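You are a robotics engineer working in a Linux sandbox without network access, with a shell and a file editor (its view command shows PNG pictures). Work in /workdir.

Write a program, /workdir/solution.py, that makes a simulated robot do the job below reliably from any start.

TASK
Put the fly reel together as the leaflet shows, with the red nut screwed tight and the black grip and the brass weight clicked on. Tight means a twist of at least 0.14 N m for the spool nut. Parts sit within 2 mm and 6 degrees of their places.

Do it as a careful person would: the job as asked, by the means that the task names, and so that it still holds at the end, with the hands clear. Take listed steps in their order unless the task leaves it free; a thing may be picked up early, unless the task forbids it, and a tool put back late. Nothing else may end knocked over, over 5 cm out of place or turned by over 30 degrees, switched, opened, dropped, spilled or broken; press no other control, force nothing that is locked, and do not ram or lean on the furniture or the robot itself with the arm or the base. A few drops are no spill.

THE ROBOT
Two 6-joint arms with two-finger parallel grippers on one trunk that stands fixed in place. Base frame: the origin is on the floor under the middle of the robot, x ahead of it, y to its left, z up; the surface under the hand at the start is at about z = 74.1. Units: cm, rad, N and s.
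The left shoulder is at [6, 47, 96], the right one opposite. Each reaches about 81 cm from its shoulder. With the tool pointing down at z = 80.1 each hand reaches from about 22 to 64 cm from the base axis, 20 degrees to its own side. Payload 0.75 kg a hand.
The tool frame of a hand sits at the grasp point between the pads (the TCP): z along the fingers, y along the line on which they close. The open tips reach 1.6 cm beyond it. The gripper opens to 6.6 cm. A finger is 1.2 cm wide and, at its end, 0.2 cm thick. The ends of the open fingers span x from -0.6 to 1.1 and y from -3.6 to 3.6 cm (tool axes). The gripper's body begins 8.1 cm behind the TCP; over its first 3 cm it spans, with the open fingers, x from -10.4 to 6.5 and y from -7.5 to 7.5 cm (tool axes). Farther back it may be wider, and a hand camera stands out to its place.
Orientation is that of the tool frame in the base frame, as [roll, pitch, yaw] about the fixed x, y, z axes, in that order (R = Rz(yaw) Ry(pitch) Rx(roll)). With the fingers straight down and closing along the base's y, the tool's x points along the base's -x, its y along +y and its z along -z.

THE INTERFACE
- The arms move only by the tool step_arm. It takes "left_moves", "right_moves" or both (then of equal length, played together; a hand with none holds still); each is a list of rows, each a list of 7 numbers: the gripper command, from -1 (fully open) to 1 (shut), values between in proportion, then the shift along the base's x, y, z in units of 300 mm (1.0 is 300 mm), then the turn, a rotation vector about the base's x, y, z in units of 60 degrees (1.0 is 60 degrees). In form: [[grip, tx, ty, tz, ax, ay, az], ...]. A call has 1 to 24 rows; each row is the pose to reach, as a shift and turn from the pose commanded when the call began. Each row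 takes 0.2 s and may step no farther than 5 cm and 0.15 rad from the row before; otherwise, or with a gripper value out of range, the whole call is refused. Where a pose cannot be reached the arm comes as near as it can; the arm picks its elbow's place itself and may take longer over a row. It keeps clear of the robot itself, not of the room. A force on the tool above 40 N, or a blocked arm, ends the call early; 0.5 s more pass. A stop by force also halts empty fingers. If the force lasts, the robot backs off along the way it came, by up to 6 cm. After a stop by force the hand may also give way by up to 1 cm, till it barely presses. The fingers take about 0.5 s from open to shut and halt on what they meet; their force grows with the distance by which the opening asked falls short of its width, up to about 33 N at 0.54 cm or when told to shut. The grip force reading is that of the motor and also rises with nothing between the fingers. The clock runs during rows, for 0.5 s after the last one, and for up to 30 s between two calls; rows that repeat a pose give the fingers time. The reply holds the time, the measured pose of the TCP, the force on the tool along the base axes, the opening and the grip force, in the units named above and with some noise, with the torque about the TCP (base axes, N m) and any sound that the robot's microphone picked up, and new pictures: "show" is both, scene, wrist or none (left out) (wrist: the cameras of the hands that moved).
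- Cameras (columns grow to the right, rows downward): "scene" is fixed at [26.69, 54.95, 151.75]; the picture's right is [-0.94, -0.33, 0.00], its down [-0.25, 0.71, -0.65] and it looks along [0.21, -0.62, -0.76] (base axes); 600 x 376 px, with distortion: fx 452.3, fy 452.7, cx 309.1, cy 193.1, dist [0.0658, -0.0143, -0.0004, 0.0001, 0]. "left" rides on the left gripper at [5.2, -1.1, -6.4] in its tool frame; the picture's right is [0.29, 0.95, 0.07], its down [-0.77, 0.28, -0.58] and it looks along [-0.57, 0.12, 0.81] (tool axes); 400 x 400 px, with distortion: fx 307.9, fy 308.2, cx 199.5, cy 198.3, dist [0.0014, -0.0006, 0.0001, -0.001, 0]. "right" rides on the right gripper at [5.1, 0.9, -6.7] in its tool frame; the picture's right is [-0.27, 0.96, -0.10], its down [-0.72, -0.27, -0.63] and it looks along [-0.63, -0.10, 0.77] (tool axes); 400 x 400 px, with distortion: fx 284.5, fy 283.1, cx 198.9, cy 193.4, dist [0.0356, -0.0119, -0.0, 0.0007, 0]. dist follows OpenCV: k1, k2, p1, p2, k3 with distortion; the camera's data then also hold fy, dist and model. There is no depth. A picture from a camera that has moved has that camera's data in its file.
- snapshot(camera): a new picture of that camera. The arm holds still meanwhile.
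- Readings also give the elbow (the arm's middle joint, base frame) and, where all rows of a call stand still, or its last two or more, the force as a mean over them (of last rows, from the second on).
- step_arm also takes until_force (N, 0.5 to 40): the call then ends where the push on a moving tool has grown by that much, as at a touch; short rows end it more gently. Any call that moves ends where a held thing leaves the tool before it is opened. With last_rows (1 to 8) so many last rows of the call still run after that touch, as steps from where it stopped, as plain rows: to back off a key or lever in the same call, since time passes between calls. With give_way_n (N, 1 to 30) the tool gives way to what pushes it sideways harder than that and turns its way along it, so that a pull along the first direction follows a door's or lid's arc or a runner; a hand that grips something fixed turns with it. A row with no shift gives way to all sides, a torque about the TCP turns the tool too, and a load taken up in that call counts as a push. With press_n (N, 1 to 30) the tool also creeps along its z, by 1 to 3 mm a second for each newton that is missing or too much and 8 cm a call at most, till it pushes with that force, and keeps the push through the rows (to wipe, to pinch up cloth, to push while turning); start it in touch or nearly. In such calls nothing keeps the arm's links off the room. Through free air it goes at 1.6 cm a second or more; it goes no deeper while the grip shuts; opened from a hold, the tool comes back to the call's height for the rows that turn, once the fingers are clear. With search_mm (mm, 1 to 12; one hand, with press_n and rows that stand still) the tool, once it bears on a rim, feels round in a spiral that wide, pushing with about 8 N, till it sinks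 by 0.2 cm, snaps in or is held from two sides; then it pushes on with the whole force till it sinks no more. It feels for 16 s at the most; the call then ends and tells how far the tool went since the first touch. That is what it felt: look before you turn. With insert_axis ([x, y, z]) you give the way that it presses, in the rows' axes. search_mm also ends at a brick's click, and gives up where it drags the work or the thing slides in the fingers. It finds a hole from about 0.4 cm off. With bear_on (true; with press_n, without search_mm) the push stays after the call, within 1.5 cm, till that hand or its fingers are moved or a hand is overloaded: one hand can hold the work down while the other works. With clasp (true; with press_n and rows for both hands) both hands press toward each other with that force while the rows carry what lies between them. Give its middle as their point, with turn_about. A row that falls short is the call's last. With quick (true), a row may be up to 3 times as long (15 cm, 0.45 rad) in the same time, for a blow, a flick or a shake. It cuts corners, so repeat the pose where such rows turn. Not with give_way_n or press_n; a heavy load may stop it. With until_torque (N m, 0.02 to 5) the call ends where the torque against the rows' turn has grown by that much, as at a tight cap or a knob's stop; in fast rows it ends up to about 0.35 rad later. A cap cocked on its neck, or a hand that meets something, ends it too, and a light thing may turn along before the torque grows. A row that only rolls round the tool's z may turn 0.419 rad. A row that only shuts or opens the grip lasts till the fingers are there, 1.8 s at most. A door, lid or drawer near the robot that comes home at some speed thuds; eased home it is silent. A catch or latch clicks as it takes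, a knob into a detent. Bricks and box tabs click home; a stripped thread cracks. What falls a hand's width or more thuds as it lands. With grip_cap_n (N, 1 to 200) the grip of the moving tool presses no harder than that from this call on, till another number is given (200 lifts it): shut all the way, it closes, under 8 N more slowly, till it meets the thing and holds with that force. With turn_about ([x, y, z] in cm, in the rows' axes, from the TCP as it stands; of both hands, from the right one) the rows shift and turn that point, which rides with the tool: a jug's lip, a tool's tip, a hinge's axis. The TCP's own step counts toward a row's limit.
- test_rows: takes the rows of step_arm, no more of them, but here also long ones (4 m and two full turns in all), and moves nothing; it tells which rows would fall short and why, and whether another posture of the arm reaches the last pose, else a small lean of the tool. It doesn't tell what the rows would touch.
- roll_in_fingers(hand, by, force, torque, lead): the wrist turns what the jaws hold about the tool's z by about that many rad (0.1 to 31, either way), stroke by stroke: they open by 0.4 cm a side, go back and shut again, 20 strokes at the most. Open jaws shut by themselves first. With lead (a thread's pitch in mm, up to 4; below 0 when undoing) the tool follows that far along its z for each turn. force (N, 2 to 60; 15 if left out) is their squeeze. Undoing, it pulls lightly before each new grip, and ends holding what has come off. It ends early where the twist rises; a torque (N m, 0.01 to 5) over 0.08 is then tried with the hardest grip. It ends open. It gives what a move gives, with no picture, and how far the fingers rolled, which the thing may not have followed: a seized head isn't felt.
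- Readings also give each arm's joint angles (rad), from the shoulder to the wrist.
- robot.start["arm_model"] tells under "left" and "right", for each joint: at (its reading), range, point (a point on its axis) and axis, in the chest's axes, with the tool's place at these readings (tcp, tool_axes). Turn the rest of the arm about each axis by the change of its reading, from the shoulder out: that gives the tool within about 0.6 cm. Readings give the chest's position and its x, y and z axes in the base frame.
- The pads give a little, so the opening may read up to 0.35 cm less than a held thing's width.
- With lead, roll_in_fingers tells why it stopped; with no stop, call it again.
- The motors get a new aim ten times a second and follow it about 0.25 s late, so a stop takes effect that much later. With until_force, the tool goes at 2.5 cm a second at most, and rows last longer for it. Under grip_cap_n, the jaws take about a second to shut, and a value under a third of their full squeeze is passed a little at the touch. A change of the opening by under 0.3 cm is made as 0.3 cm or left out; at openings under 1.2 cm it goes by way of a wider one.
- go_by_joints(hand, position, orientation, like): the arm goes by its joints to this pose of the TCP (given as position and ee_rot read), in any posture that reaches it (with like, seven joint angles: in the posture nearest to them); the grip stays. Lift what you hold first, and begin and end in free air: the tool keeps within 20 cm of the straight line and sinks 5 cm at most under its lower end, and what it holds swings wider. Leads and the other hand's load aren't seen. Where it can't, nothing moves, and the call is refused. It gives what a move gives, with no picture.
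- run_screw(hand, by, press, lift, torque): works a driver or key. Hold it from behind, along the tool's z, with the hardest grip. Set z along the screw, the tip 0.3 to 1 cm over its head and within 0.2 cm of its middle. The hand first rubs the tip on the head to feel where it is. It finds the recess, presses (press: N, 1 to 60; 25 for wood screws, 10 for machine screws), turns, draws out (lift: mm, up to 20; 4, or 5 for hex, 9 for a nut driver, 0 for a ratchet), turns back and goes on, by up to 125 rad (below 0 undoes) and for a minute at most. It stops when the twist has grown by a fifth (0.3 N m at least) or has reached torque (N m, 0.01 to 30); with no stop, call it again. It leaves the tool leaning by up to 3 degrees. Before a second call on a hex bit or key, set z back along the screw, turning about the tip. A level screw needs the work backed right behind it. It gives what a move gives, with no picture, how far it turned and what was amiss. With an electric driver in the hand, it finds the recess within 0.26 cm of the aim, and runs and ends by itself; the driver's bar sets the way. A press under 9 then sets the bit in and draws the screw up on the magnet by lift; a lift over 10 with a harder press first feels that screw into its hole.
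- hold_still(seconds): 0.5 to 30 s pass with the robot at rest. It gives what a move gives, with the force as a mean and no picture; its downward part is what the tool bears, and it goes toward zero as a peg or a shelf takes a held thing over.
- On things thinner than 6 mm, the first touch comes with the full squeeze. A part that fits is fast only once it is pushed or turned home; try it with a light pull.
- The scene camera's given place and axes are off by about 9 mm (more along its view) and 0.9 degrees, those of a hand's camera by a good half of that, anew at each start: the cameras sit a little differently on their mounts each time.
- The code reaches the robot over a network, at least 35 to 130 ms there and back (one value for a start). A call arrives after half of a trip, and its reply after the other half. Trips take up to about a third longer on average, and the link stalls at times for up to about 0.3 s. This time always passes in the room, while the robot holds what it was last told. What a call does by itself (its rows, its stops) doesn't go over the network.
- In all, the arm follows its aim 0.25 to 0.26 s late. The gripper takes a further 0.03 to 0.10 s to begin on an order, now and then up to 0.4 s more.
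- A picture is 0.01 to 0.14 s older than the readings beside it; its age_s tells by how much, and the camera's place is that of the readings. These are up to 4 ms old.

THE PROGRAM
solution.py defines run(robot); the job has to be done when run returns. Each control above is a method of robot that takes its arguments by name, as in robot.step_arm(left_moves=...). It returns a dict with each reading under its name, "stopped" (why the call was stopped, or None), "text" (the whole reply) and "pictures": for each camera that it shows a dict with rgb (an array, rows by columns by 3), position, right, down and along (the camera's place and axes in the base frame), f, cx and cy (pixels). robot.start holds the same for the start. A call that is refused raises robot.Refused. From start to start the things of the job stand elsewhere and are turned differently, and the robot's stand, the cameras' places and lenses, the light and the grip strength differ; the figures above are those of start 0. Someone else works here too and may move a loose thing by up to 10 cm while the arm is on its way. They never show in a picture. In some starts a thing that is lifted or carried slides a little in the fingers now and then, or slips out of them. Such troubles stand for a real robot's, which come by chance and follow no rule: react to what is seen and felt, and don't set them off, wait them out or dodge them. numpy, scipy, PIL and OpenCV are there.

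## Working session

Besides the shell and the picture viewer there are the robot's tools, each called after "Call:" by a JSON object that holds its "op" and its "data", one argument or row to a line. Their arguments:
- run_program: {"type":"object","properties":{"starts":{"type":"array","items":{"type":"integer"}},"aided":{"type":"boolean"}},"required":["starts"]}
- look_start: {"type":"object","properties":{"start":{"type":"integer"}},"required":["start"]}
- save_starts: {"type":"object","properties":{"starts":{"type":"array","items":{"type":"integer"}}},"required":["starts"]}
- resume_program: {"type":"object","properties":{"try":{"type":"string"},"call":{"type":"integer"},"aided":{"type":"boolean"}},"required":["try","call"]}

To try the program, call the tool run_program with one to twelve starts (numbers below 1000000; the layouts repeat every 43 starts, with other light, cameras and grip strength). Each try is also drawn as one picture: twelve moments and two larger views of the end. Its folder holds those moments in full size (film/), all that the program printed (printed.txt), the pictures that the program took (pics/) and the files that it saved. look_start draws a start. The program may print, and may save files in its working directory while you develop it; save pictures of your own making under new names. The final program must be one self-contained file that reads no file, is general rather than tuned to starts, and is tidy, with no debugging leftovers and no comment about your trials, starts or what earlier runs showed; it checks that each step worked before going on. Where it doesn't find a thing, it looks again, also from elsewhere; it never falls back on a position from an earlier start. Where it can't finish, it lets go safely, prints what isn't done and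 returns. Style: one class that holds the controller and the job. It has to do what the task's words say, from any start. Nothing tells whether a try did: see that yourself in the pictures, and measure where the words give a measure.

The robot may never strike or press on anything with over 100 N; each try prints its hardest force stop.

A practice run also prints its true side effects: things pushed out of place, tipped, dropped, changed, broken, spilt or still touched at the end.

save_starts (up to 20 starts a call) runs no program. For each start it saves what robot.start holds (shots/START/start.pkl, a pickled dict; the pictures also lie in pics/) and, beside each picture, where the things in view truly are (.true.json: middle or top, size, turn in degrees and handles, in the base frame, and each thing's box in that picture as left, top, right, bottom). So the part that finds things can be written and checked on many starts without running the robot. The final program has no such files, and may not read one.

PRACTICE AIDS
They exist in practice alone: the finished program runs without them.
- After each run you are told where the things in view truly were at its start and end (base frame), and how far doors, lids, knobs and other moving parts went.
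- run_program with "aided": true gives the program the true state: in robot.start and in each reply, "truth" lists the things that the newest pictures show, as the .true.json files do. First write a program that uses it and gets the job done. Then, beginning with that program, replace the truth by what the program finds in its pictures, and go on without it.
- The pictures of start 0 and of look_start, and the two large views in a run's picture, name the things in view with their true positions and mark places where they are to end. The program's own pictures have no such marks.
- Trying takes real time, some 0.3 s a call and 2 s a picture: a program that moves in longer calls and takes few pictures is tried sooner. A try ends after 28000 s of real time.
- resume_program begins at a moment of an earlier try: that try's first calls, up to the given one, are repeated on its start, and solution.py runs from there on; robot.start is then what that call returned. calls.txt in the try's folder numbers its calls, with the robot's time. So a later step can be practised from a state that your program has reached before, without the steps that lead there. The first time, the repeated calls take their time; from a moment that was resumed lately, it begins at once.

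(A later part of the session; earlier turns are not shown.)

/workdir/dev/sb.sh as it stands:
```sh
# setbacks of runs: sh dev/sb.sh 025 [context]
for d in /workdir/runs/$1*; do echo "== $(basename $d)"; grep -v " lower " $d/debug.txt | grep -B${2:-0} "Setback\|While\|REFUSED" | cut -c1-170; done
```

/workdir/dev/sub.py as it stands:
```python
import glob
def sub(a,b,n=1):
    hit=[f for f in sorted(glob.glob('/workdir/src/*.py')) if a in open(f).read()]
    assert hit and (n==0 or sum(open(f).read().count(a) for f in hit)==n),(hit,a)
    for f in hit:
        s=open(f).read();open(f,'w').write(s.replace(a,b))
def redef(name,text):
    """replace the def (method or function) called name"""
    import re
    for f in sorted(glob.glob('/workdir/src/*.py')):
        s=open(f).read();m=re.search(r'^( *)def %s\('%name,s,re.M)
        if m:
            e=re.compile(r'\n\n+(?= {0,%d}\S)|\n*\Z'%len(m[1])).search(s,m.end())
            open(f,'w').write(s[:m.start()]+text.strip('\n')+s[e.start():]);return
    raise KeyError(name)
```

```bash
cd /workdir && cat src/60_job.py; cat dev/log.py; cat dev/g.py 2>/dev/null || cat g.py; cat sub.py sb.sh 2>/dev/null; ls . dev
```

```text
    # ------------------------------------------------------------ the job

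    def survey(self):
        """Calibrate cameras and arms, and find everything on the table."""
        shots = self.scan()
        for hand in HANDS:
            self.fit_mount(hand, [shot for shot in shots if shot["hand"] == hand])
        guess = self.places["frame"] = greenest([self.view(shot) for shot in shots], self.level)
        self.sightings, self.misfit = [], 0.0
        for shot in shots:
            if trace(self.view(shot), SHAPES["frame"], guess)[3] > 0.6:
                self.sight(shot)
        for hand in HANDS[::-1]:
            visited = []
            for _ in range(8):
                vantages = self.vantages(hand, point(self.places["frame"]), 22)
                apart = [norm((vantages["q"] - q) * (1, 1, 0.7, 1, 1, 0.4), axis=1) for q in [self.joints(hand), *visited]]
                self.sight(self.look_from(hand, vantages, 0.25 * apart[0] - np.min(apart, axis=0) * bool(visited)))
                visited.append(self.joints(hand))
        if len(self.sightings) < 8:
            raise RuntimeError("the frame was not seen well enough")
        self.review()
        self.take_stock(self.scan() if self.sightings[-1]["stay"] else shots)
        self.review()
        DEBUG('survey', self.misfit, len(self.sightings), check=("frame", self.places["frame"]))

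    def place_frame(self):
        """Move the frame to where both hands reach it well, unless it is there already."""
        costs = self.free_spots("frame", point(self.places["frame"]))[1]
        DEBUG('station', costs[-1], costs.min())
        if costs[-1] > costs.min() + 1.5 + self.setbacks:
            self.move("frame")
            self.find_reel()

    def put_on(self, name):
        """Take a loose part and leave it on its peg."""
        hand, self.snapped = self.fetch(name), False
        if name == "nut":
            self.start_nut(hand)
        else:
            self.thread(hand, SLID[name])
        if name in PUSH_FITS:
            self.press(hand, name, self.holding_at(hand, self.seat(name)), 19)
        self.release(hand)
        self.withdraw(hand)

    def fit(self, name):
        """Bring a part home on its peg, and see that it is."""
        height = self.gauge(name) if self.setbacks else None
        if height is None:
            self.put_on(name)
            height = self.gauge(name)
        if height is not None and name == "nut":
            hand = HANDS[self.reaches(point(self.seat(name))).argmin()]
            yaw = heading(point(self.seat(name)) - self.arm[hand]["shoulder"]) + 2.6
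            tool = pose(hand_turn(yaw, 0), point(self.seat(name, height + 1))) @ inv(PINCH)
            self.jaws[hand] = 4.2
            self.travel(hand, shift(z=4) @ tool)
            self.line(hand, tool)
            self.tighten(hand)
            self.withdraw(hand)
            height = self.gauge(name)
        if height is not None and name in PUSH_FITS and not self.snapped:
            self.push_home(name, height)
            height = self.gauge(name)
        if height is None or height > 0.25:
            raise RuntimeError(f"the {name} is not home")
        if name in CLICK_ON and not self.snapped and self.setbacks < 2:
            raise RuntimeError(f"the {name} was not heard to click on")
        self.built.append(name)
        self.snapped = False

    def true_up(self):
        """Take the spool by its grip and bring it level, and round to where the leaflet shows it."""
        for _ in range(4):
            shots = self.look_at(point(self.places["frame"], y=2.5, z=2), 3, 21)
            self.track("spool", shots, turn=True)
            views = [self.view(shot) for shot in shots]
            frame, spool = (match(SHAPES[name], self.places[name], views, 0.3, 0.2, 0.03, turn=True)[1]
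                            for name in ("frame", "spool"))
            hold = shift(PEGS["grip"][1], 0, PEGS["grip"][3] + SHAPES["grip"]["hold"])
            spool = pins_told_apart(spool, views)
            start, end = spool @ hold, pose(frame[:3, :3], point(spool)) @ hold
            DEBUG('true_up', point(end - start), np.degrees(spin_of(frame[:3, :3] @ spool[:3, :3].T)), check=("frame", frame))
            DEBUG(check=("spool", spool))
            if norm(point(end - start)) < 0.13:
                return
            angle = wrap(heading(frame[:, 0]) - heading(spool[:, 0]))
            hand, tool = self.upright_hand("grip", point(start), SHAPES["grip"]["width"] + 1.5)
            self.jaws[hand] = SHAPES["grip"]["width"] + 1.5
            self.travel(hand, shift(z=5) @ tool)
            self.line(hand, shift(z=1.5) @ tool, show="wrist")
            tool = shift(*self.track("spool", [self.shot(hand)])) @ tool
            self.line(hand, tool)
            self.set_jaws(hand, 0)
            shares = np.linspace(0, 1, int(abs(angle) / 0.06) + 3)[1:]
            path = turned(tool, about(2, shares * angle), point(self.places["spool"]))
            path[:, 2, 3] += shares * (end - start)[2, 3]
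            path[:, :3, :3] = tool[:3, :3]
            self.follow(hand, joint_angles(self.arm[hand], path))
            self.set_jaws(hand, SHAPES["grip"]["width"] + 1.5)
            self.withdraw(hand)

    def let_go(self):
        """Leave whatever a hand holds on its peg or on the table, and draw the hands back."""
        for hand in HANDS:
            self.settle(hand)
            if not self.holds(hand):
                self.held.pop(hand, None)
            elif self.on_peg(hand):
                self.release(hand)
            else:
                self.put_aside(hand)
            if self.room(hand, self.tool(hand)).min() < 1.5 and self.tool(hand)[2, 3] < self.level + 9:
                self.set_jaws(hand, self.reply[hand + "_grip_width"] + 0.6)
                self.withdraw(hand)

    def attempt(self, step, *names):
        """Do a step, and after a setback tidy up and try again; tells whether it worked in the end."""
        for self.setbacks in range(6):
            try:
                if self.setbacks:
                    self.let_go()
                    if step != self.survey:
                        self.find_reel()
                step(*names)
                return True
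            except (RuntimeError, self.robot.Refused) as trouble:
                print(f"Setback: {trouble}.")
        return False

    def run(self):
        for hand in HANDS:
            self.settle(hand)
        if self.attempt(self.survey) and self.attempt(self.place_frame):
            for name in PEGS:
                DEBUG('=====', name, state=self)
                if not self.attempt(self.fit, name):
                    break
            else:
                DEBUG('=====', 'true_up', state=self)
                self.attempt(self.true_up)
        for step in self.let_go, *(lambda hand=hand: self.travel(hand, PARKED[hand]) for hand in HANDS):
            try:
                step()
            except (RuntimeError, self.robot.Refused) as trouble:
                print(f"While clearing the hands: {trouble}.")
        missing = [name for name in PEGS if name not in self.built]
        print("Not done: " + ", ".join(missing) if missing else "The reel is put together.")


def run(robot):
    ReelJob(robot).run()


# ---- DEV ONLY
import pickle, time, traceback
np.set_printoptions(precision=2, suppress=True, linewidth=200)
import builtins
def print(*a):
    with open('debug.txt','a') as f: builtins.print(*a,file=f)
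    if str(a[0]).startswith(('Not done','The reel','cpu')): builtins.print(*a)
class Tap:
    def __init__(s, robot):
        s.r = robot; s.Refused = robot.Refused; s.start = robot.start; s.f = open('log.pkl', 'wb'); s.g = open('checks.pkl', 'wb'); s.n = 0; s.T = {}
        s.keep('start', {}, robot.start)
    def keep(s, name, k, o):
        if isinstance(o, dict):
            for t in o.get('truth') or []: s.T[t['name']] = dict(t, n=s.n)
            o = {a: b for a, b in o.items() if a not in ('left', 'right', 'scene')}
        st = [f.name for f in traceback.extract_stack()[:-2] if f.filename.endswith('solution.py')]
        pickle.dump((name, k, o, st), s.f); s.f.flush()
    def __getattr__(s, name):
        def call(**k):
            s.n += 1
            try: o = getattr(s.r, name)(**k)
            except s.Refused as e:
                print('REFUSED', s.n, name, e); s.keep(name, k, str(e)); raise
            s.keep(name, k, o)
            x = [l for l in o['text'].split('\n') if not l.startswith(('left_', 'right_', 'chest', 'time_s', 'left joints', 'right joints', 'stops so far'))]
            if x and name != 'test_rows': print('   #', s.n, x)
            return o
        return call
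NM={'frame':'reel frame','washer':'cork washer','gear':'click gear','bearing':'ball bearing','spool':'line spool','nut':'spool nut','grip':'crank grip','weight':'counterweight'}
TAP=[None]
def DEBUG(*a, keep=None, check=None, state=None):
    tap=TAP[0]
    if keep is not None: return
    a=list(a)
    if state is not None:
        d={k:v for k,v in state.__dict__.items() if k not in('robot','reply','sightings')}
        pickle.dump(d,open('state_%d.pkl'%tap.n,'wb')); a+=['t',state.reply.get('time_s'),'cpu',time.process_time()]
    if check is not None and check[1] is not None:
        n,P=check;t=tap.T.get(NM[n]);c=point(P,0,.75*(n=='frame'),SHAPES[n]['height']/2)
        pickle.dump(('check',dict(n=tap.n,what=a[:1],name=n,place=P),None,[]),tap.g);tap.g.flush()
        if t: a+=['| TRUE'+'?'*(tap.n-t['n']>3),n,c-t['centre'],'tilt %.0f/%d'%(np.degrees(np.arccos(np.clip(P[2,2],-1,1))),t['tilt'])]+['dyaw %.0f'%np.degrees(wrap(heading(P[:,0])-np.radians(t['yaw'])))]*(n in('frame','spool'))
        else: a+=['| at',n,c,'tilt %.0f'%np.degrees(np.arccos(np.clip(P[2,2],-1,1)))]
    print(tap.n,*[('%.2f'%x if isinstance(x,(float,np.floating)) else np.array(x) if isinstance(x,list) and x and not isinstance(x[0],list) else x) for x in a])
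_run = run
def run(robot):
    t = time.process_time(); tap = TAP[0] = Tap(robot); _run(tap); print('cpu %.0f calls %d' % (time.process_time() - t, tap.n))
import glob,pickle,sys,time
exec(compile(''.join(open(f).read() for f in sorted(glob.glob('/workdir/src/*.py'))),'/workdir/solution.py','exec'))
np.set_printoptions(precision=2,suppress=True,linewidth=200)
from mont import *
def log(name):
    f=open(sorted(glob.glob(f'/workdir/runs/{name}/log.pkl'))[-1],'rb');L=[]
    while 1:
        try:L.append(pickle.load(f))
        except Exception:return L
NM={'reel frame':'frame','cork washer':'washer','click gear':'gear','ball bearing':'bearing','line spool':'spool','spool nut':'nut','crank grip':'grip','counterweight':'weight','washer rest':'rest','rubber work mat':'mat','fly reel leaflet':'leaflet'}
def truth(L):
    T={}
    for c in L:
        if isinstance(c[2],dict):
            for t in c[2].get('truth') or []:T[NM.get(t['name'],t['name'])]=t
    return T
def pics(L): return [(i,c[2]) for i,c in enumerate(L) if i and isinstance(c[2],dict) and c[2].get('pictures')]
QUIET=[0]
KEPT=[0]
def DEBUG(*a,keep=None,check=None,state=None):
    if keep is not None:KEPT[0]=keep
    elif not QUIET[0]:print('  ',*[('%.2f'%x if isinstance(x,(float,np.floating)) else x) for x in a])
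class Fake:
    def __init__(s,L):s.start=L[0][2]
def job(name):
    L=log(name);j=ReelJob(Fake(L));S=[]
    for i,o in pics(L):
        j.reply=o;s=j.shot(list(o['pictures'])[0]);s['i']=i;s['truth']={NM.get(t['name']):t for t in o.get('truth') or []};S.append(s)
    return j,S,L
def draw(V,sh,T,k=3,r=100):
    ims=[]
    for s in V:
        uv=trace(s,sh,T,2)[1]
        if not len(uv):continue
        u=np.round((uv.min(0)+uv.max(0))/2)-.5;im=cv2.resize(np.clip(cv2.getRectSubPix(s['rgb'],(r,r),tuple(u))*1.2,0,255).astype(np.uint8),None,fx=k,fy=k,interpolation=cv2.INTER_CUBIC)
        for p in (uv-u+r/2)*k-.5:cv2.circle(im,tuple(np.round(p).astype(int)),int(k>2),(0,255,255),-1)
        ims.append(lab(im[::-1,::-1],s.get('i','')))
    return ims
STARTS=['018_start22','018_start38']+['019_start%d'%s for s in(0,5,7,10,14,17,18,23,28,30,32,36)]
def pick(all=None):
    a=sys.argv[1:];all=all or STARTS
    if a in(['A'],['B']):QUIET[0]=1;return all[a==['B']::2]
    QUIET[0]=not a
    return a or all
def checks(name):
    f=open(f'/workdir/runs/{name}/checks.pkl','rb');L=[]
    while 1:
        try:L.append(pickle.load(f)[1])
        except Exception:return L
def restored(name,n=0):
    L=log(name);j=ReelJob(Fake(L));fs=sorted(glob.glob(f'/workdir/runs/{name}/state_*.pkl'),key=lambda f:int(f.split('_')[-1][:-4]))
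    f=([f for f in fs if int(f.split('_')[-1][:-4])<=n] or fs[:1])[-1];j.__dict__.update(pickle.load(open(f,'rb')));return j,L
def shots_before(j,L,n,k):
    S=[]
    for i,o in [p for p in pics(L) if p[0]<=n][-k:]:
        j.reply=o;S.append(dict(j.shot(list(o['pictures'])[0]),i=i,truth={NM.get(t['name']):t for t in o.get('truth') or []}))
    return S
.:
dev
mk.sh
old
pics
runs
shots
solution.py
src
start0
v

dev:
a2.py
a3.py
a4.py
a5.py
a6.py
a7.py
a8.py
a9.py
b1.py
b2.py
c1.py
c10.py
c2.py
c3.py
c4.py
c5.py
c6.py
c7.py
c8.py
c9.py
d1.py
d2.py
d3.py
d4.py
d5.py
dims.py
e2.py
e3.py
e4.py
e5.py
e6.py
e6h.py
e7.py
e8.py
e9.py
fing.py
g.py
g0.py
k.py
log.py
m.py
mont.py
n1.py
n2.py
p1.py
p2.py
par.sh
res.py
sb.sh
show.py
show2.py
sub.py
vis0.py
```

```bash
cd /workdir && cat dev/sub.py dev/sb.sh dev/dims.py dev/show2.py dev/mont.py; ls runs | tail -30; du -sh runs; df -h . | tail -1
```

```text
import glob
def sub(a,b,n=1):
    hit=[f for f in sorted(glob.glob('/workdir/src/*.py')) if a in open(f).read()]
    assert hit and (n==0 or sum(open(f).read().count(a) for f in hit)==n),(hit,a)
    for f in hit:
        s=open(f).read();open(f,'w').write(s.replace(a,b))
def redef(name,text):
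    """replace the def (method or function) called name"""
    import re
    for f in sorted(glob.glob('/workdir/src/*.py')):
        s=open(f).read();m=re.search(r'^( *)def %s\('%name,s,re.M)
        if m:
            e=re.compile(r'\n\n+(?= {0,%d}\S)|\n*\Z'%len(m[1])).search(s,m.end())
            open(f,'w').write(s[:m.start()]+text.strip('\n')+s[e.start():]);return
    raise KeyError(name)
# setbacks of runs: sh dev/sb.sh 025 [context]
for d in /workdir/runs/$1*; do echo "== $(basename $d)"; grep -v " lower " $d/debug.txt | grep -B${2:-0} "Setback\|While\|REFUSED" | cut -c1-170; done
from g import *
from scipy.spatial import cKDTree
def dims(make,p0,groups,names,prior=.15,rounds=(4,3,2,2)):
    p=np.array(p0,float);G=[g[0] for g in groups]
    for reach in rounds:
        sh=make(p);H=np.eye(len(p))/prior**2;b=H@(p-p0);rms=[]
        for gi,(_,V) in enumerate(groups):
            G[gi]=refine(sh,G[gi],V,(.5,.5,.5,.02,.02,.1),reaches=(reach,2));E=[]
            for v in V:
                _,px,nm,_=trace(v,sh,G[gi])
                if len(px)>5:e,d=nearest_edges(v,px,nm,reach);E.append((dict(v,around=(),clear=v['clear']|True),e,d))
            def res(x):
                s=make(x[6:]);o=[]
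                for v,e,d in E:
                    _,px,nm,_=trace(v,s,G[gi]@nudge(x[:6]),.8);k=cKDTree(px).query(e)[1];o.append(((px[k]-e)*nm[k]).sum(1)*d)
                return np.hstack(o)
            x=np.r_[np.zeros(6),p];r=res(x);J=np.array([res(x+1e-3*d)-r for d in np.eye(len(x))])/1e-3;ok=np.abs(J).max(0)<400
            w=ok*.3/(1+(r/.6)**2);A=(J*w)@J.T;c=(J*w)@r;A[:6,:6]+=np.diag([1,1,1,2500,2500,100]);Ai=inv(A[:6,:6])
            H+=A[6:,6:]-A[6:,:6]@Ai@A[:6,6:];b+=c[6:]-A[6:,:6]@Ai@c[:6];rms.append(np.median(abs(r)))
        p-=np.linalg.solve(H,b)
    print('  '.join('%s %.3f>%.3f(%.3f)'%t for t in zip(names.split(),p0,p,np.diag(inv(H))**.5)),'res %.2f'%np.mean(rms),len(groups))
    return p,G
def groups(runs,name,most=14):
    out=[]
    for r in runs:
        j,L=restored(r);C=checks(r);j.places={};mine=[]
        for a,c in zip(C,C[1:]+C[-1:]):
            if a['name']!=name or not a['what']:continue
            k={'locate':2,'gauge':0}.get(a['what'][0],0)
            if a['what'][0]=='track' and c['what']==['inspect'] and c['name']==name and 'pick' in L[a['n']][3]:k=3
            if name=='frame' and a['what'][0]=='survey':mine+=[(a['place'],[j.view(s)]) for s in shots_before(j,L,a['n'],8)]
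            if k:mine.append((a['place'],[j.view(s) for s in shots_before(j,L,a['n'],k)]))
        out+=[g for g in mine if slide(SHAPES[name],*g)[0]>.5][:most]
    return out
MAKE={'frame':(lambda p:dict(SHAPES['frame'],rings=discs(p[0],p[1],p[2],range(12))+[(0,0,5.3,p[3]),(0,0,p[4],p[3]),(0,0,5.3,0)],flanks=[(0,0,(p[5],1),(p[5],4.85))],
    lines=rectangle((-p[6],p[6]),(p[7],p[8]),p[9])+rectangle((-p[10],p[10]),(5.3,6.5),p[11])[1::2]),[3.7,.585,.2,1.8,5.07,.39,3,6.5,6.8,1.55,.85,1.35],'circle disc z rim inner spindle fx y0 y1 fz nx nz'),
 'spool':(lambda p:dict(SHAPES['spool'],rings=discs(p[0],p[1],p[2],(1,2,3,4,5,7,8,9,10,11))+[(0,0,4.7,p[3]),(0,0,4.7,0),(0,0,p[4],p[5]),(0,0,p[6],p[5]),(p[7],0,p[8],p[9]),(-p[7],0,p[10],p[9])]),[3.1,.53,2.3,2.3,1.6,3.45,.48,3.6,.72,2.3,.73],'circle disc z rim hub hubz bore pin pad padz pad2'),
 'washer':(lambda p:lathed((p[0],0),(p[0],p[1]),bore=p[2]),[2.3,.4,.42],'r h bore'),
 'bearing':(lambda p:lathed((p[0],0),(p[5],p[1]),bore=p[2],marks=p[3:5]),[.88,1.2,.5,.59,.71,.88],'r h bore m1 m2 top'),
 'nut':(lambda p:lathed((p[0],0),(p[0],p[1]),(p[2],p[3]),bore=.3,through=False),[1.3,1.22,1.09,1.39],'r h1 top h'),
 'weight':(lambda p:lathed((p[0],0),(p[1],p[2]),bore=.26,through=False),[.68,.66,1.2],'r top h'),
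 'grip':(lambda p:lathed((p[0],0),(p[0],p[1]),(p[2],p[3]),(p[4],p[5]),bore=.3,through=False),[.74,1.86,.9,2.3,.83,2.68],'r h1 r2 h2 top h')}
if __name__=='__main__':
  for k in sys.argv[2:]:
    g=groups(sys.argv[1].split(','),k)
    if k=='nut':g=[(shift(*underside(SHAPES[k],P)),V) for P,V in g if not lying(P)]
    print(k,end=' ');dims(MAKE[k][0],MAKE[k][1],g,MAKE[k][2])
from g import *
# usage: show2.py run calls...   (wrist pictures of those calls)
L=log(sys.argv[1]);ims=[]
for a in sys.argv[2:]:
    lo,hi=(list(map(int,a.split('-')))*2)[:2]
    for i,o in pics(L):
        if lo<=i<=hi:ims.append(lab(pic(o)['rgb'],i))
save('s.png',mont(ims,min(4,len(ims))))
import pickle,sys,numpy as np,cv2
def load(s): return pickle.load(open(f'/workdir/shots/{s}/start.pkl','rb'))
def mont(ims,cols):
    h=max(i.shape[0] for i in ims);w=max(i.shape[1] for i in ims)
    rows=(len(ims)+cols-1)//cols
    o=np.zeros((rows*h,cols*w,3),np.uint8)
    for k,i in enumerate(ims):
        o[k//cols*h:k//cols*h+i.shape[0],k%cols*w:k%cols*w+i.shape[1]]=i
    return o
def save(n,im): cv2.imwrite('/workdir/v/'+n,im[...,::-1])
if __name__=='__main__':
    save('sc_a.png',mont([load(s)['pictures']['scene']['rgb'] for s in range(0,12)],3))
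    save('l_a.png',mont([load(s)['pictures'][c]['rgb'] for s in range(0,10) for c in ('right','left')],4))
def up(a,k=2): return cv2.resize(a[::-1,::-1].copy(),None,fx=k,fy=k,interpolation=cv2.INTER_CUBIC)
def pic(o): return list(o['pictures'].values())[0]
def lab(im,t):
    im=np.ascontiguousarray(im).copy();cv2.putText(im,str(t),(3,14),0,.45,(255,255,0),1,cv2.LINE_AA);return im
017_start5
018_start22
018_start38
019_start0
019_start10
019_start14
019_start17
019_start18
019_start23
019_start28
019_start30
019_start32
019_start36
019_start5
019_start7
020_start0
020_start5
021_start5
022_start0
022_start5
023_start0
023_start5
024_start0
024_start5
025_start10
025_start14
025_start17
025_start22
025_start28
025_start7
3.0G	runs
/dev/vda        252G  4.5G   77G   6% /
```

```bash
cd /workdir && ls runs/025_start10 runs/025_start10/film; grep -n "=====\|Setback" runs/025_start*/debug.txt runs/024_start*/debug.txt | cut -c1-160
```

```text
runs/025_start10:
calls.txt
checks.pkl
debug.txt
film
film.png
log.pkl
pics
printed.txt
solution.py
state_104.pkl
state_137.pkl
state_334.pkl
state_367.pkl
state_533.pkl
state_596.pkl
state_658.pkl
state_69.pkl

runs/025_start10/film:
00_0s.png
01_33s.png
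02_89s.png
03_136s.png
04_225s.png
05_310s.png
06_481s.png
07_659s.png
08_820s.png
09_957s.png
10_1182s.png
11_1336s.png
runs/025_start10/debug.txt:52:69 ===== washer t 220.40 cpu 55.27
runs/025_start10/debug.txt:85:104 ===== gear t 274.70 cpu 58.17
runs/025_start10/debug.txt:116:137 ===== bearing t 321.80 cpu 60.91
runs/025_start10/debug.txt:152:Setback: the frame is not where it was.
runs/025_start10/debug.txt:177:Setback: the left arm stopped (stopped in row 2 (left hand): the force on the tool passed its limit at 40 N (the readings are fro
runs/025_start10/debug.txt:193:Setback: the left arm stopped (stopped in row 2 (left hand): the force on the tool passed its limit at 40 N (the readings are fro
runs/025_start10/debug.txt:210:Setback: the left arm stopped (stopped in row 2 (left hand): the force on the tool passed its limit at 40 N (the readings are fro
runs/025_start10/debug.txt:233:Setback: the left arm stopped (stopped in row 2 (left hand): the force on the tool passed its limit at 44 N (the readings are fro
runs/025_start10/debug.txt:244:334 ===== spool t 674.00 cpu 101.27
runs/025_start10/debug.txt:273:367 ===== nut t 732.10 cpu 105.18
runs/025_start10/debug.txt:404:533 ===== grip t 1032.50 cpu 112.84
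runs/025_start10/debug.txt:413:Setback: the fingers missed the grip.
runs/025_start10/debug.txt:453:596 ===== weight t 1152.60 cpu 123.05
runs/025_start10/debug.txt:503:658 ===== true_up t 1247.80 cpu 129.16
runs/025_start14/debug.txt:54:65 ===== washer t 197.10 cpu 52.66
runs/025_start14/debug.txt:87:100 ===== gear t 253.40 cpu 55.65
runs/025_start14/debug.txt:118:133 ===== bearing t 302.70 cpu 58.46
runs/025_start14/debug.txt:174:204 ===== spool t 418.30 cpu 64.38
runs/025_start14/debug.txt:202:Setback: the spool is not home.
runs/025_start14/debug.txt:206:246 ===== nut t 504.60 cpu 70.95
runs/025_start14/debug.txt:353:435 ===== grip t 850.70 cpu 80.57
runs/025_start14/debug.txt:390:482 ===== weight t 946.50 cpu 87.35
runs/025_start14/debug.txt:440:547 ===== true_up t 1054.70 cpu 94.44
runs/025_start17/debug.txt:39:46 ===== washer t 142.60 cpu 49.29
runs/025_start17/debug.txt:72:81 ===== gear t 225.20 cpu 52.34
runs/025_start17/debug.txt:104:115 ===== bearing t 273.90 cpu 55.12
runs/025_start17/debug.txt:131:Setback: the frame is not where it was.
runs/025_start17/debug.txt:158:182 ===== spool t 373.40 cpu 61.21
runs/025_start17/debug.txt:187:218 ===== nut t 434.00 cpu 65.88
runs/025_start17/debug.txt:336:410 ===== grip t 783.00 cpu 76.22
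runs/025_start17/debug.txt:407:Setback: no hand can bring the grip to its place.
runs/025_start17/debug.txt:479:Setback: no hand can bring the grip to its place.
runs/025_start17/debug.txt:552:Setback: no hand can bring the grip to its place.
runs/025_start17/debug.txt:623:Setback: no hand can bring the grip to its place.
runs/025_start17/debug.txt:692:Setback: the grip does not go onto its peg.
runs/025_start17/debug.txt:713:Setback: the grip is not home.
runs/025_start22/debug.txt:54:69 ===== washer t 218.70 cpu 56.09
runs/025_start22/debug.txt:88:108 ===== gear t 279.50 cpu 59.05
runs/025_start22/debug.txt:119:140 ===== bearing t 327.40 cpu 61.77
runs/025_start22/debug.txt:178:216 ===== spool t 452.70 cpu 71.10
runs/025_start22/debug.txt:206:249 ===== nut t 508.20 cpu 75.37
runs/025_start22/debug.txt:210:Setback: the nut is not where it was.
runs/025_start22/debug.txt:351:449 ===== grip t 908.70 cpu 102.82
runs/025_start22/debug.txt:405:517 ===== weight t 1030.40 cpu 111.10
runs/025_start22/debug.txt:439:560 ===== true_up t 1108.40 cpu 116.10
runs/025_start28/debug.txt:40:47 ===== washer t 143.20 cpu 50.65
runs/025_start28/debug.txt:73:82 ===== gear t 224.60 cpu 53.64
runs/025_start28/debug.txt:104:116 ===== bearing t 274.80 cpu 56.60
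runs/025_start28/debug.txt:159:187 ===== spool t 383.50 cpu 65.26
runs/025_start28/debug.txt:188:221 ===== nut t 442.90 cpu 69.77
runs/025_start28/debug.txt:208:Setback: the nut is not where it was.
runs/025_start28/debug.txt:357:448 ===== grip t 875.20 cpu 101.53
runs/025_start28/debug.txt:396:494 ===== weight t 957.10 cpu 107.98
runs/025_start28/debug.txt:430:534 ===== true_up t 1036.50 cpu 114.49
runs/025_start7/debug.txt:55:70 ===== washer t 210.60 cpu 54.12
runs/025_start7/debug.txt:87:104 ===== gear t 268.80 cpu 56.93
runs/025_start7/debug.txt:118:137 ===== bearing t 320.80 cpu 59.41
runs/025_start7/debug.txt:173:210 ===== spool t 440.10 cpu 67.10
runs/025_start7/debug.txt:201:245 ===== nut t 502.40 cpu 71.46
runs/025_start7/debug.txt:343:425 ===== grip t 827.10 cpu 80.30
runs/025_start7/debug.txt:363:Setback: the left arm stopped (it fell short).
runs/025_start7/debug.txt:374:Setback: the grip is not home.
runs/025_start7/debug.txt:436:571 ===== weight t 1127.90 cpu 119.98
runs/025_start7/debug.txt:459:596 ===== true_up t 1171.60 cpu 122.75
runs/024_start0/debug.txt:54:64 ===== washer t 195.10 cpu 51.05
runs/024_start0/debug.txt:86:100 ===== gear t 247.90 cpu 53.66
runs/024_start0/debug.txt:118:134 ===== bearing t 297.80 cpu 56.05
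runs/024_start0/debug.txt:159:182 ===== spool t 369.00 cpu 59.38
runs/024_start0/debug.txt:187:218 ===== nut t 433.70 cpu 62.97
runs/024_start0/debug.txt:320:383 ===== grip t 754.30 cpu 71.95
runs/024_start0/debug.txt:358:433 ===== weight t 851.10 cpu 77.22
runs/024_start5/debug.txt:55:64 ===== washer t 206.80 cpu 54.09
runs/024_start5/debug.txt:88:99 ===== gear t 259.40 cpu 56.78
runs/024_start5/debug.txt:119:135 ===== bearing t 319.10 cpu 59.24
runs/024_start5/debug.txt:174:203 ===== spool t 426.10 cpu 65.87
runs/024_start5/debug.txt:215:259 ===== nut t 539.60 cpu 87.72
runs/024_start5/debug.txt:333:406 ===== grip t 823.90 cpu 95.18
runs/024_start5/debug.txt:370:451 ===== weight t 902.70 cpu 100.30
```

```bash
cd /workdir && sed -n 116,244p runs/025_start10/debug.txt | cut -c1-190
```

```text
137 ===== bearing t 321.80 cpu 60.91
139 locate bearing -0.20 | TRUE bearing [  4.36 -29.    -0.21] tilt 0/0
158 leaflet 201 239
158 mat 0.48
158 rest 0.60
158 spool [[0.79, 0.8, 40.59, -12.1, 76.61, 1.0]]
158 | TRUE spool [ 0.09  0.2  -0.09] tilt 0/0 dyaw 1
158 nut [[0.79, 0.61, 36.9, 14.71, 75.21, 1.0], [0.61, 0.61, 36.9, 14.71, 75.21, 1.0]]
158 | TRUE nut [ 0.1   0.31 -0.09] tilt 0/0
158 bearing [[0.5, 0.62, 41.37, 29.06, 75.24, 1.0], [0.48, 0.59, 41.25, 29.02, 75.3, 1.0]]
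158 | TRUE bearing [0.07 0.26 0.04] tilt 0/0
158 weight [[0.75, 0.68, 45.55, -0.12, 75.02, 1.0], [0.67, 0.68, 45.48, -0.12, 75.2, 1.0]]
158 | TRUE weight [ 0.05  0.28 -0.18] tilt 0/0
158 grip [[0.8, 0.42, 26.66, 3.19, 75.29, 0.07], [0.78, 0.37, 26.64, 3.18, 75.47, 0.07]]
158 | TRUE grip [ 0.16  0.19 -0.11] tilt 86/85
161 locate bearing 0.61 | TRUE bearing [0.19 0.23 0.21] tilt 0/0
161 plan bearing 0.94 left [41.49 29.31 76.76] [ 0.  0. -1.] [29.26 -5.38 78.22] [ 0.  0. -1.]
162 track bearing 0.69 [1.] [-0.05 -0.14 -0.  ] | TRUE bearing [0.14 0.1  0.21] tilt 0/0
163 track bearing 0.66 [1. 1.] [ 0.02 -0.04 -0.  ] | TRUE bearing [0.16 0.05 0.21] tilt 0/0
164 track bearing 0.67 [1. 1.] [ 0.01 -0.02 -0.  ] | TRUE bearing [0.17 0.04 0.21] tilt 0/0
164 pick [ 0.01  0.07 -0.01]
165 grasp bearing 1.68 24.60
167 inspect bearing 0.65 0.66 [ 0.01 -0.03  0.11] [-1.25 -0.05  0.02] | TRUE bearing [0.17 0.09 0.09] tilt 1/0
167 track frame 0.77 [0.8] [0.03 0.   0.01] | TRUE frame [ 0.14  0.19 -0.11] tilt 0/0 dyaw 0
168 inspect bearing 0.75 0.75 [-0.05  0.    0.05] [ 0.54  0.01 -0.01] | TRUE bearing [0.12 0.15 0.07] tilt 1/1
168 track frame 0.81 [0.74] [-0.02 -0.01  0.01] | TRUE frame [ 0.13  0.18 -0.11] tilt 0/0 dyaw 0
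170 lower 0.50 [-0.    0.02  0.2 ] [-10.7  22.9   4.7]
171 lower 0.25 [ 0.03 -0.07  0.35] [-1.7  2.5  7.7]
173 lower 0.30 [ 0.04 -0.04  0.3 ] [-10.4  20.4   2.7]
174 lower 0.00 [ 0.04 -0.06  0.59] [-3.6  7.1  9.4]
176 lower 0.40 [ 0.12 -0.07  0.2 ] [-4.2 10.5  2.6]
177 lower 0.20 [ 0.13 -0.09  0.36] [  5.6 -15.3  11.2]
179 lower 0.29 [ 0.01 -0.1   0.29] [-7.7 16.9  1.9]
180 lower 0.00 [ 0.02 -0.12  0.56] [ 0.2 -1.9  9.8]
182 inspect bearing 0.77 0.77 [-0.05  0.    0.03] [ 1.41  0.02 -0.  ] | TRUE bearing [0.19 0.11 0.04] tilt 2/2
182 track frame 0.31 [0.77] [0.4  0.51 0.26] | TRUE frame [ 0.63  0.49 -1.65] tilt 0/0 dyaw 1
Setback: the frame is not where it was.
185 inspect bearing 0.81 0.81 [ 0.02  0.   -0.01] [-1.36 -0.03  0.  ] | TRUE bearing [ 0.15  0.21 -0.05] tilt 3/4
187 lower 3.60 [ 0.01  0.24 -0.87] [ 4.3 -5.4 -5. ]
188 lower 3.39 [-0.06  0.29 -0.45] [-1.6  1.3 -9.2]
189 lower 3.18 [ 0.04  0.04 -0.23] [ 5.6 -6.8 -7. ]
190 lower 2.97 [-0.02  0.08 -0.25] [  9.2 -12.4  -5.8]
191 lower 2.75 [-0.05  0.12 -0.07] [-5.9  9.2  3.1]
192 lower 2.54 [ 0.05 -0.09  0.11] [-9.7 14.3  5.3]
193 lower 2.33 [ 0.03 -0.13  0.28] [ 4.2 -8.8  9. ]
199 track frame 0.07 [0.93 0.85] [-2.17  0.5  -0.23] | TRUE frame [-6.27 -8.88 -0.34] tilt 0/0 dyaw -139
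220 track frame 0.80 [0.93 0.94] [-1.35  0.03 -0.03] | TRUE frame [-0.08  0.18 -0.14] tilt 0/0 dyaw 0
222 track frame 0.80 [0.96 0.94] [-0.    0.02 -0.  ] | TRUE frame [-0.09  0.2  -0.14] tilt 0/0 dyaw 0
222 gauge bearing 0.77 [-0.02  0.04  4.04] [5.56 5.22] 0.00 | TRUE bearing [-0.01  0.27 -0.1 ] tilt 8/11
225 track frame 0.82 [0.76] [ 0.14 -0.04  0.02] | TRUE frame [ 0.05  0.17 -0.13] tilt 0/0 dyaw 0
228 lower 4.46 [ 0.05 -0.08  0.03] [ 0.6 -0.4  4.2]
229 lower 4.21 [ 0.04 -0.07  0.18] [-5.8 10.   4.8]
230 lower 3.96 [ 0.05 -0.08  0.42] [-0.8  1.6  7.5]
231 press 7.00 [ 0.02 -0.06  4.05] [-2.6  4.1  8. ]
232 press 11.00 [-0.11 -0.05  3.92] [ 3.4 -8.9 14. ]
233 press 15.00 [-0.1  -0.1   3.86] [ 1.7 -6.6 16.2]
234 press 19.00 [-0.1  -0.1   3.86] [ 0.3 -3.7 19.6]
235 press 23.00 [-0.1  -0.06  3.76] [  4.3 -10.6  21.4]
236 press 27.00 [-0.14  0.02  3.56] [ 1.3 -6.9 25.2]
237 press 31.00 [-0.14  0.02  3.55] [-0.1 -6.2 29.1]
   # 238 ['stopped in row 2 (left hand): the force on the tool passed its limit at 40 N (the readings are from after the stop); the commanded pose is now the measured one']
Setback: the left arm stopped (stopped in row 2 (left hand): the force on the tool passed its limit at 40 N (the readings are from after the stop); the commanded pose is now the measured one
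243 track frame 0.79 [0.95 0.97] [0.02 0.09 0.01] | TRUE frame [ 0.07  0.25 -0.11] tilt 0/0 dyaw 0
245 track frame 0.81 [1.   0.97] [0.   0.01 0.03] | TRUE frame [ 0.07  0.26 -0.08] tilt 0/0 dyaw 0
245 gauge bearing 0.88 [-0.07 -0.01  3.59] [-1.54  2.23] 0.00 | TRUE bearing [ 0.14  0.25 -0.09] tilt 3/2
247 track frame 0.80 [0.79] [-0.   -0.03 -0.02] | TRUE frame [ 0.07  0.23 -0.11] tilt 0/0 dyaw 0
250 lower 4.06 [ 0.05 -0.02 -0.  ] [-7.5 12.2  1.8]
251 lower 3.82 [0.01 0.   0.01] [ 3.4 -6.8  4.9]
252 lower 3.58 [ 0.01 -0.02  0.25] [-8.7 14.3  5.1]
253 lower 3.34 [ 0.02 -0.04  0.49] [-4.6  6.6  9.5]
254 press 7.00 [0.04 0.   3.52] [-4.9  7.1  9.3]
255 press 11.00 [ 0.04 -0.01  3.52] [ 2.6 -4.1 14. ]
256 press 15.00 [0.04 0.   3.51] [ 3.1 -6.9 16.8]
257 press 19.00 [0.04 0.   3.51] [-0.9 -0.1 19.3]
258 press 23.00 [0.03 0.   3.5 ] [  5.4 -10.2  25.2]
259 press 27.00 [0.03 0.01 3.47] [ 0.4 -3.1 26.8]
   # 260 ['stopped in row 2 (left hand): the force on the tool passed its limit at 40 N (the readings are from after the stop); the commanded pose is now the measured one']
Setback: the left arm stopped (stopped in row 2 (left hand): the force on the tool passed its limit at 40 N (the readings are from after the stop); the commanded pose is now the measured one
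265 track frame 0.79 [0.98 0.93] [-0.02  0.04 -0.06] | TRUE frame [ 0.05  0.27 -0.17] tilt 0/0 dyaw 0
267 track frame 0.78 [0.97 0.99] [ 0.02 -0.03  0.03] | TRUE frame [ 0.07  0.25 -0.14] tilt 0/0 dyaw 0
267 gauge bearing 0.87 [-0.07 -0.04  3.59] [-0.16 -0.33] 0.00 | TRUE bearing [ 0.14  0.22 -0.05] tilt 0/1
269 track frame 0.80 [0.79] [-0.   -0.02  0.05] | TRUE frame [ 0.07  0.22 -0.09] tilt 0/0 dyaw 0
272 lower 4.03 [-0.01 -0.01  0.01] [ 2.8 -4.2  2.1]
273 lower 3.79 [-0.01 -0.01  0.02] [-0.7  2.5  3.6]
274 lower 3.56 [ 0.05 -0.08  0.24] [-0.7  2.1  6.6]
275 lower 3.32 [ 0.09 -0.13  0.46] [ 3.3 -4.1 15. ]
276 press 7.00 [ 0.05 -0.03  3.49] [-2.3  3.2  8.9]
277 press 11.00 [ 0.05 -0.03  3.47] [  6.4 -11.2  17.3]
278 press 15.00 [ 0.05 -0.03  3.47] [ 3.  -6.1 17.4]
279 press 19.00 [ 0.03 -0.04  3.48] [  9.1 -14.9  24.1]
280 press 23.00 [ 0.02 -0.03  3.48] [-0.3 -2.7 23.4]
281 press 27.00 [ 0.02 -0.03  3.48] [  6.4 -11.9  28.1]
282 press 31.00 [ 0.01 -0.02  3.47] [ 0.5 -3.9 29.1]
   # 283 ['stopped in row 2 (left hand): the force on the tool passed its limit at 40 N (the readings are from after the stop); the commanded pose is now the measured one']
Setback: the left arm stopped (stopped in row 2 (left hand): the force on the tool passed its limit at 40 N (the readings are from after the stop); the commanded pose is now the measured one
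288 track frame 0.78 [0.94 0.96] [-0.01  0.09 -0.04] | TRUE frame [ 0.06  0.21 -0.13] tilt 0/0 dyaw 1
290 track frame 0.78 [1.   0.99] [ 0.01 -0.    0.03] | TRUE frame [ 0.07  0.21 -0.1 ] tilt 0/0 dyaw 0
290 gauge bearing 0.86 [-0.03 -0.01  3.56] [-1.2   0.66] 0.00 | TRUE bearing [ 0.13  0.15 -0.05] tilt 1/1
292 track frame 0.81 [0.73] [-0.03 -0.02  0.  ] | TRUE frame [ 0.03  0.19 -0.1 ] tilt 0/0 dyaw 0
295 lower 4.05 [ 0.02  0.04 -0.15] [-5.   8.3  2.2]
296 lower 3.81 [ 0.02  0.02 -0.03] [ 5.1 -6.6  5. ]
297 lower 3.57 [ 0.05 -0.01  0.19] [ 1.  -1.2  9.6]
298 lower 3.34 [ 0.05 -0.01  0.42] [-5.3  8.9  8.8]
299 press 7.00 [ 0.05 -0.01  3.46] [ 1.  -1.4  9.8]
300 press 11.00 [ 0.04 -0.02  3.45] [  5.8 -10.4  16.1]
301 press 15.00 [ 0.04 -0.01  3.45] [ 3.7 -7.3 15.5]
302 press 19.00 [0.02 0.03 3.35] [  7.5 -13.7  19.5]
303 press 23.00 [0.03 0.05 3.24] [  6.2 -10.8  21.2]
304 press 27.00 [-0.01  0.07  3.07] [  6.8 -13.9  23. ]
305 press 31.00 [-0.07  0.26  2.76] [  7.1 -13.6  26.1]
306 press 31.00 [-0.05  0.24  2.23] [  3.7 -10.   25. ]
307 press 31.00 [-0.08  0.26  1.63] [ 1.3 -5.7 24.4]
308 press 31.00 [-0.07  0.25  0.88] [ 3.4 -8.3 24.1]
309 press 31.00 [-0.07  0.29  0.07] [ 3.3 -8.1 23.9]
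310 press 31.00 [-0.06  0.28 -0.17] [  6.1 -12.   37. ]
311 press 31.00 [-0.05  0.28 -0.18] [ 4.2 -8.  37.6]
   # 312 ['stopped in row 2 (left hand): the force on the tool passed its limit at 44 N (the readings are from after the stop); the commanded pose is now the measured one']
Setback: the left arm stopped (stopped in row 2 (left hand): the force on the tool passed its limit at 44 N (the readings are from after the stop); the commanded pose is now the measured one
319 track frame 0.75 [0.99 0.96] [ 0.    0.14 -0.  ] | TRUE frame [ 0.14  0.23 -0.1 ] tilt 0/0 dyaw 1
321 track frame 0.77 [0.91 1.  ] [-0.02  0.01 -0.02] | TRUE frame [ 0.12  0.24 -0.13] tilt 0/0 dyaw 1
321 gauge bearing 0.75 [ 0.01 -0.07 -0.04] [1.92 1.07] 0.00 | TRUE bearing [ 0.05  0.16 -0.06] tilt 2/0
323 track frame 0.80 [0.65] [-0.   -0.02  0.01] | TRUE frame [ 0.12  0.22 -0.11] tilt 0/0 dyaw 0
326 lower 0.23 [ 0.05 -0.02  0.01] [-1.9  4.5  3. ]
327 lower 0.00 [ 0.06 -0.09  0.21] [ 3.3 -5.6  7. ]
328 press 7.00 [ 0.07 -0.09 -0.1 ] [ 4.2 -4.9 11.2]
329 press 11.00 [ 0.05 -0.08 -0.11] [-0.9  0.1 13.9]
334 track frame 0.76 [0.99 0.97] [ 0.01  0.03 -0.03] | TRUE frame [ 0.13  0.25 -0.15] tilt 0/0 dyaw 1
334 gauge bearing 0.70 [ 0.02 -0.04 -0.06] [0.64 0.9 ] 0.00 | TRUE bearing [ 0.06  0.15 -0.11] tilt 1/0
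334 ===== spool t 674.00 cpu 101.27
```

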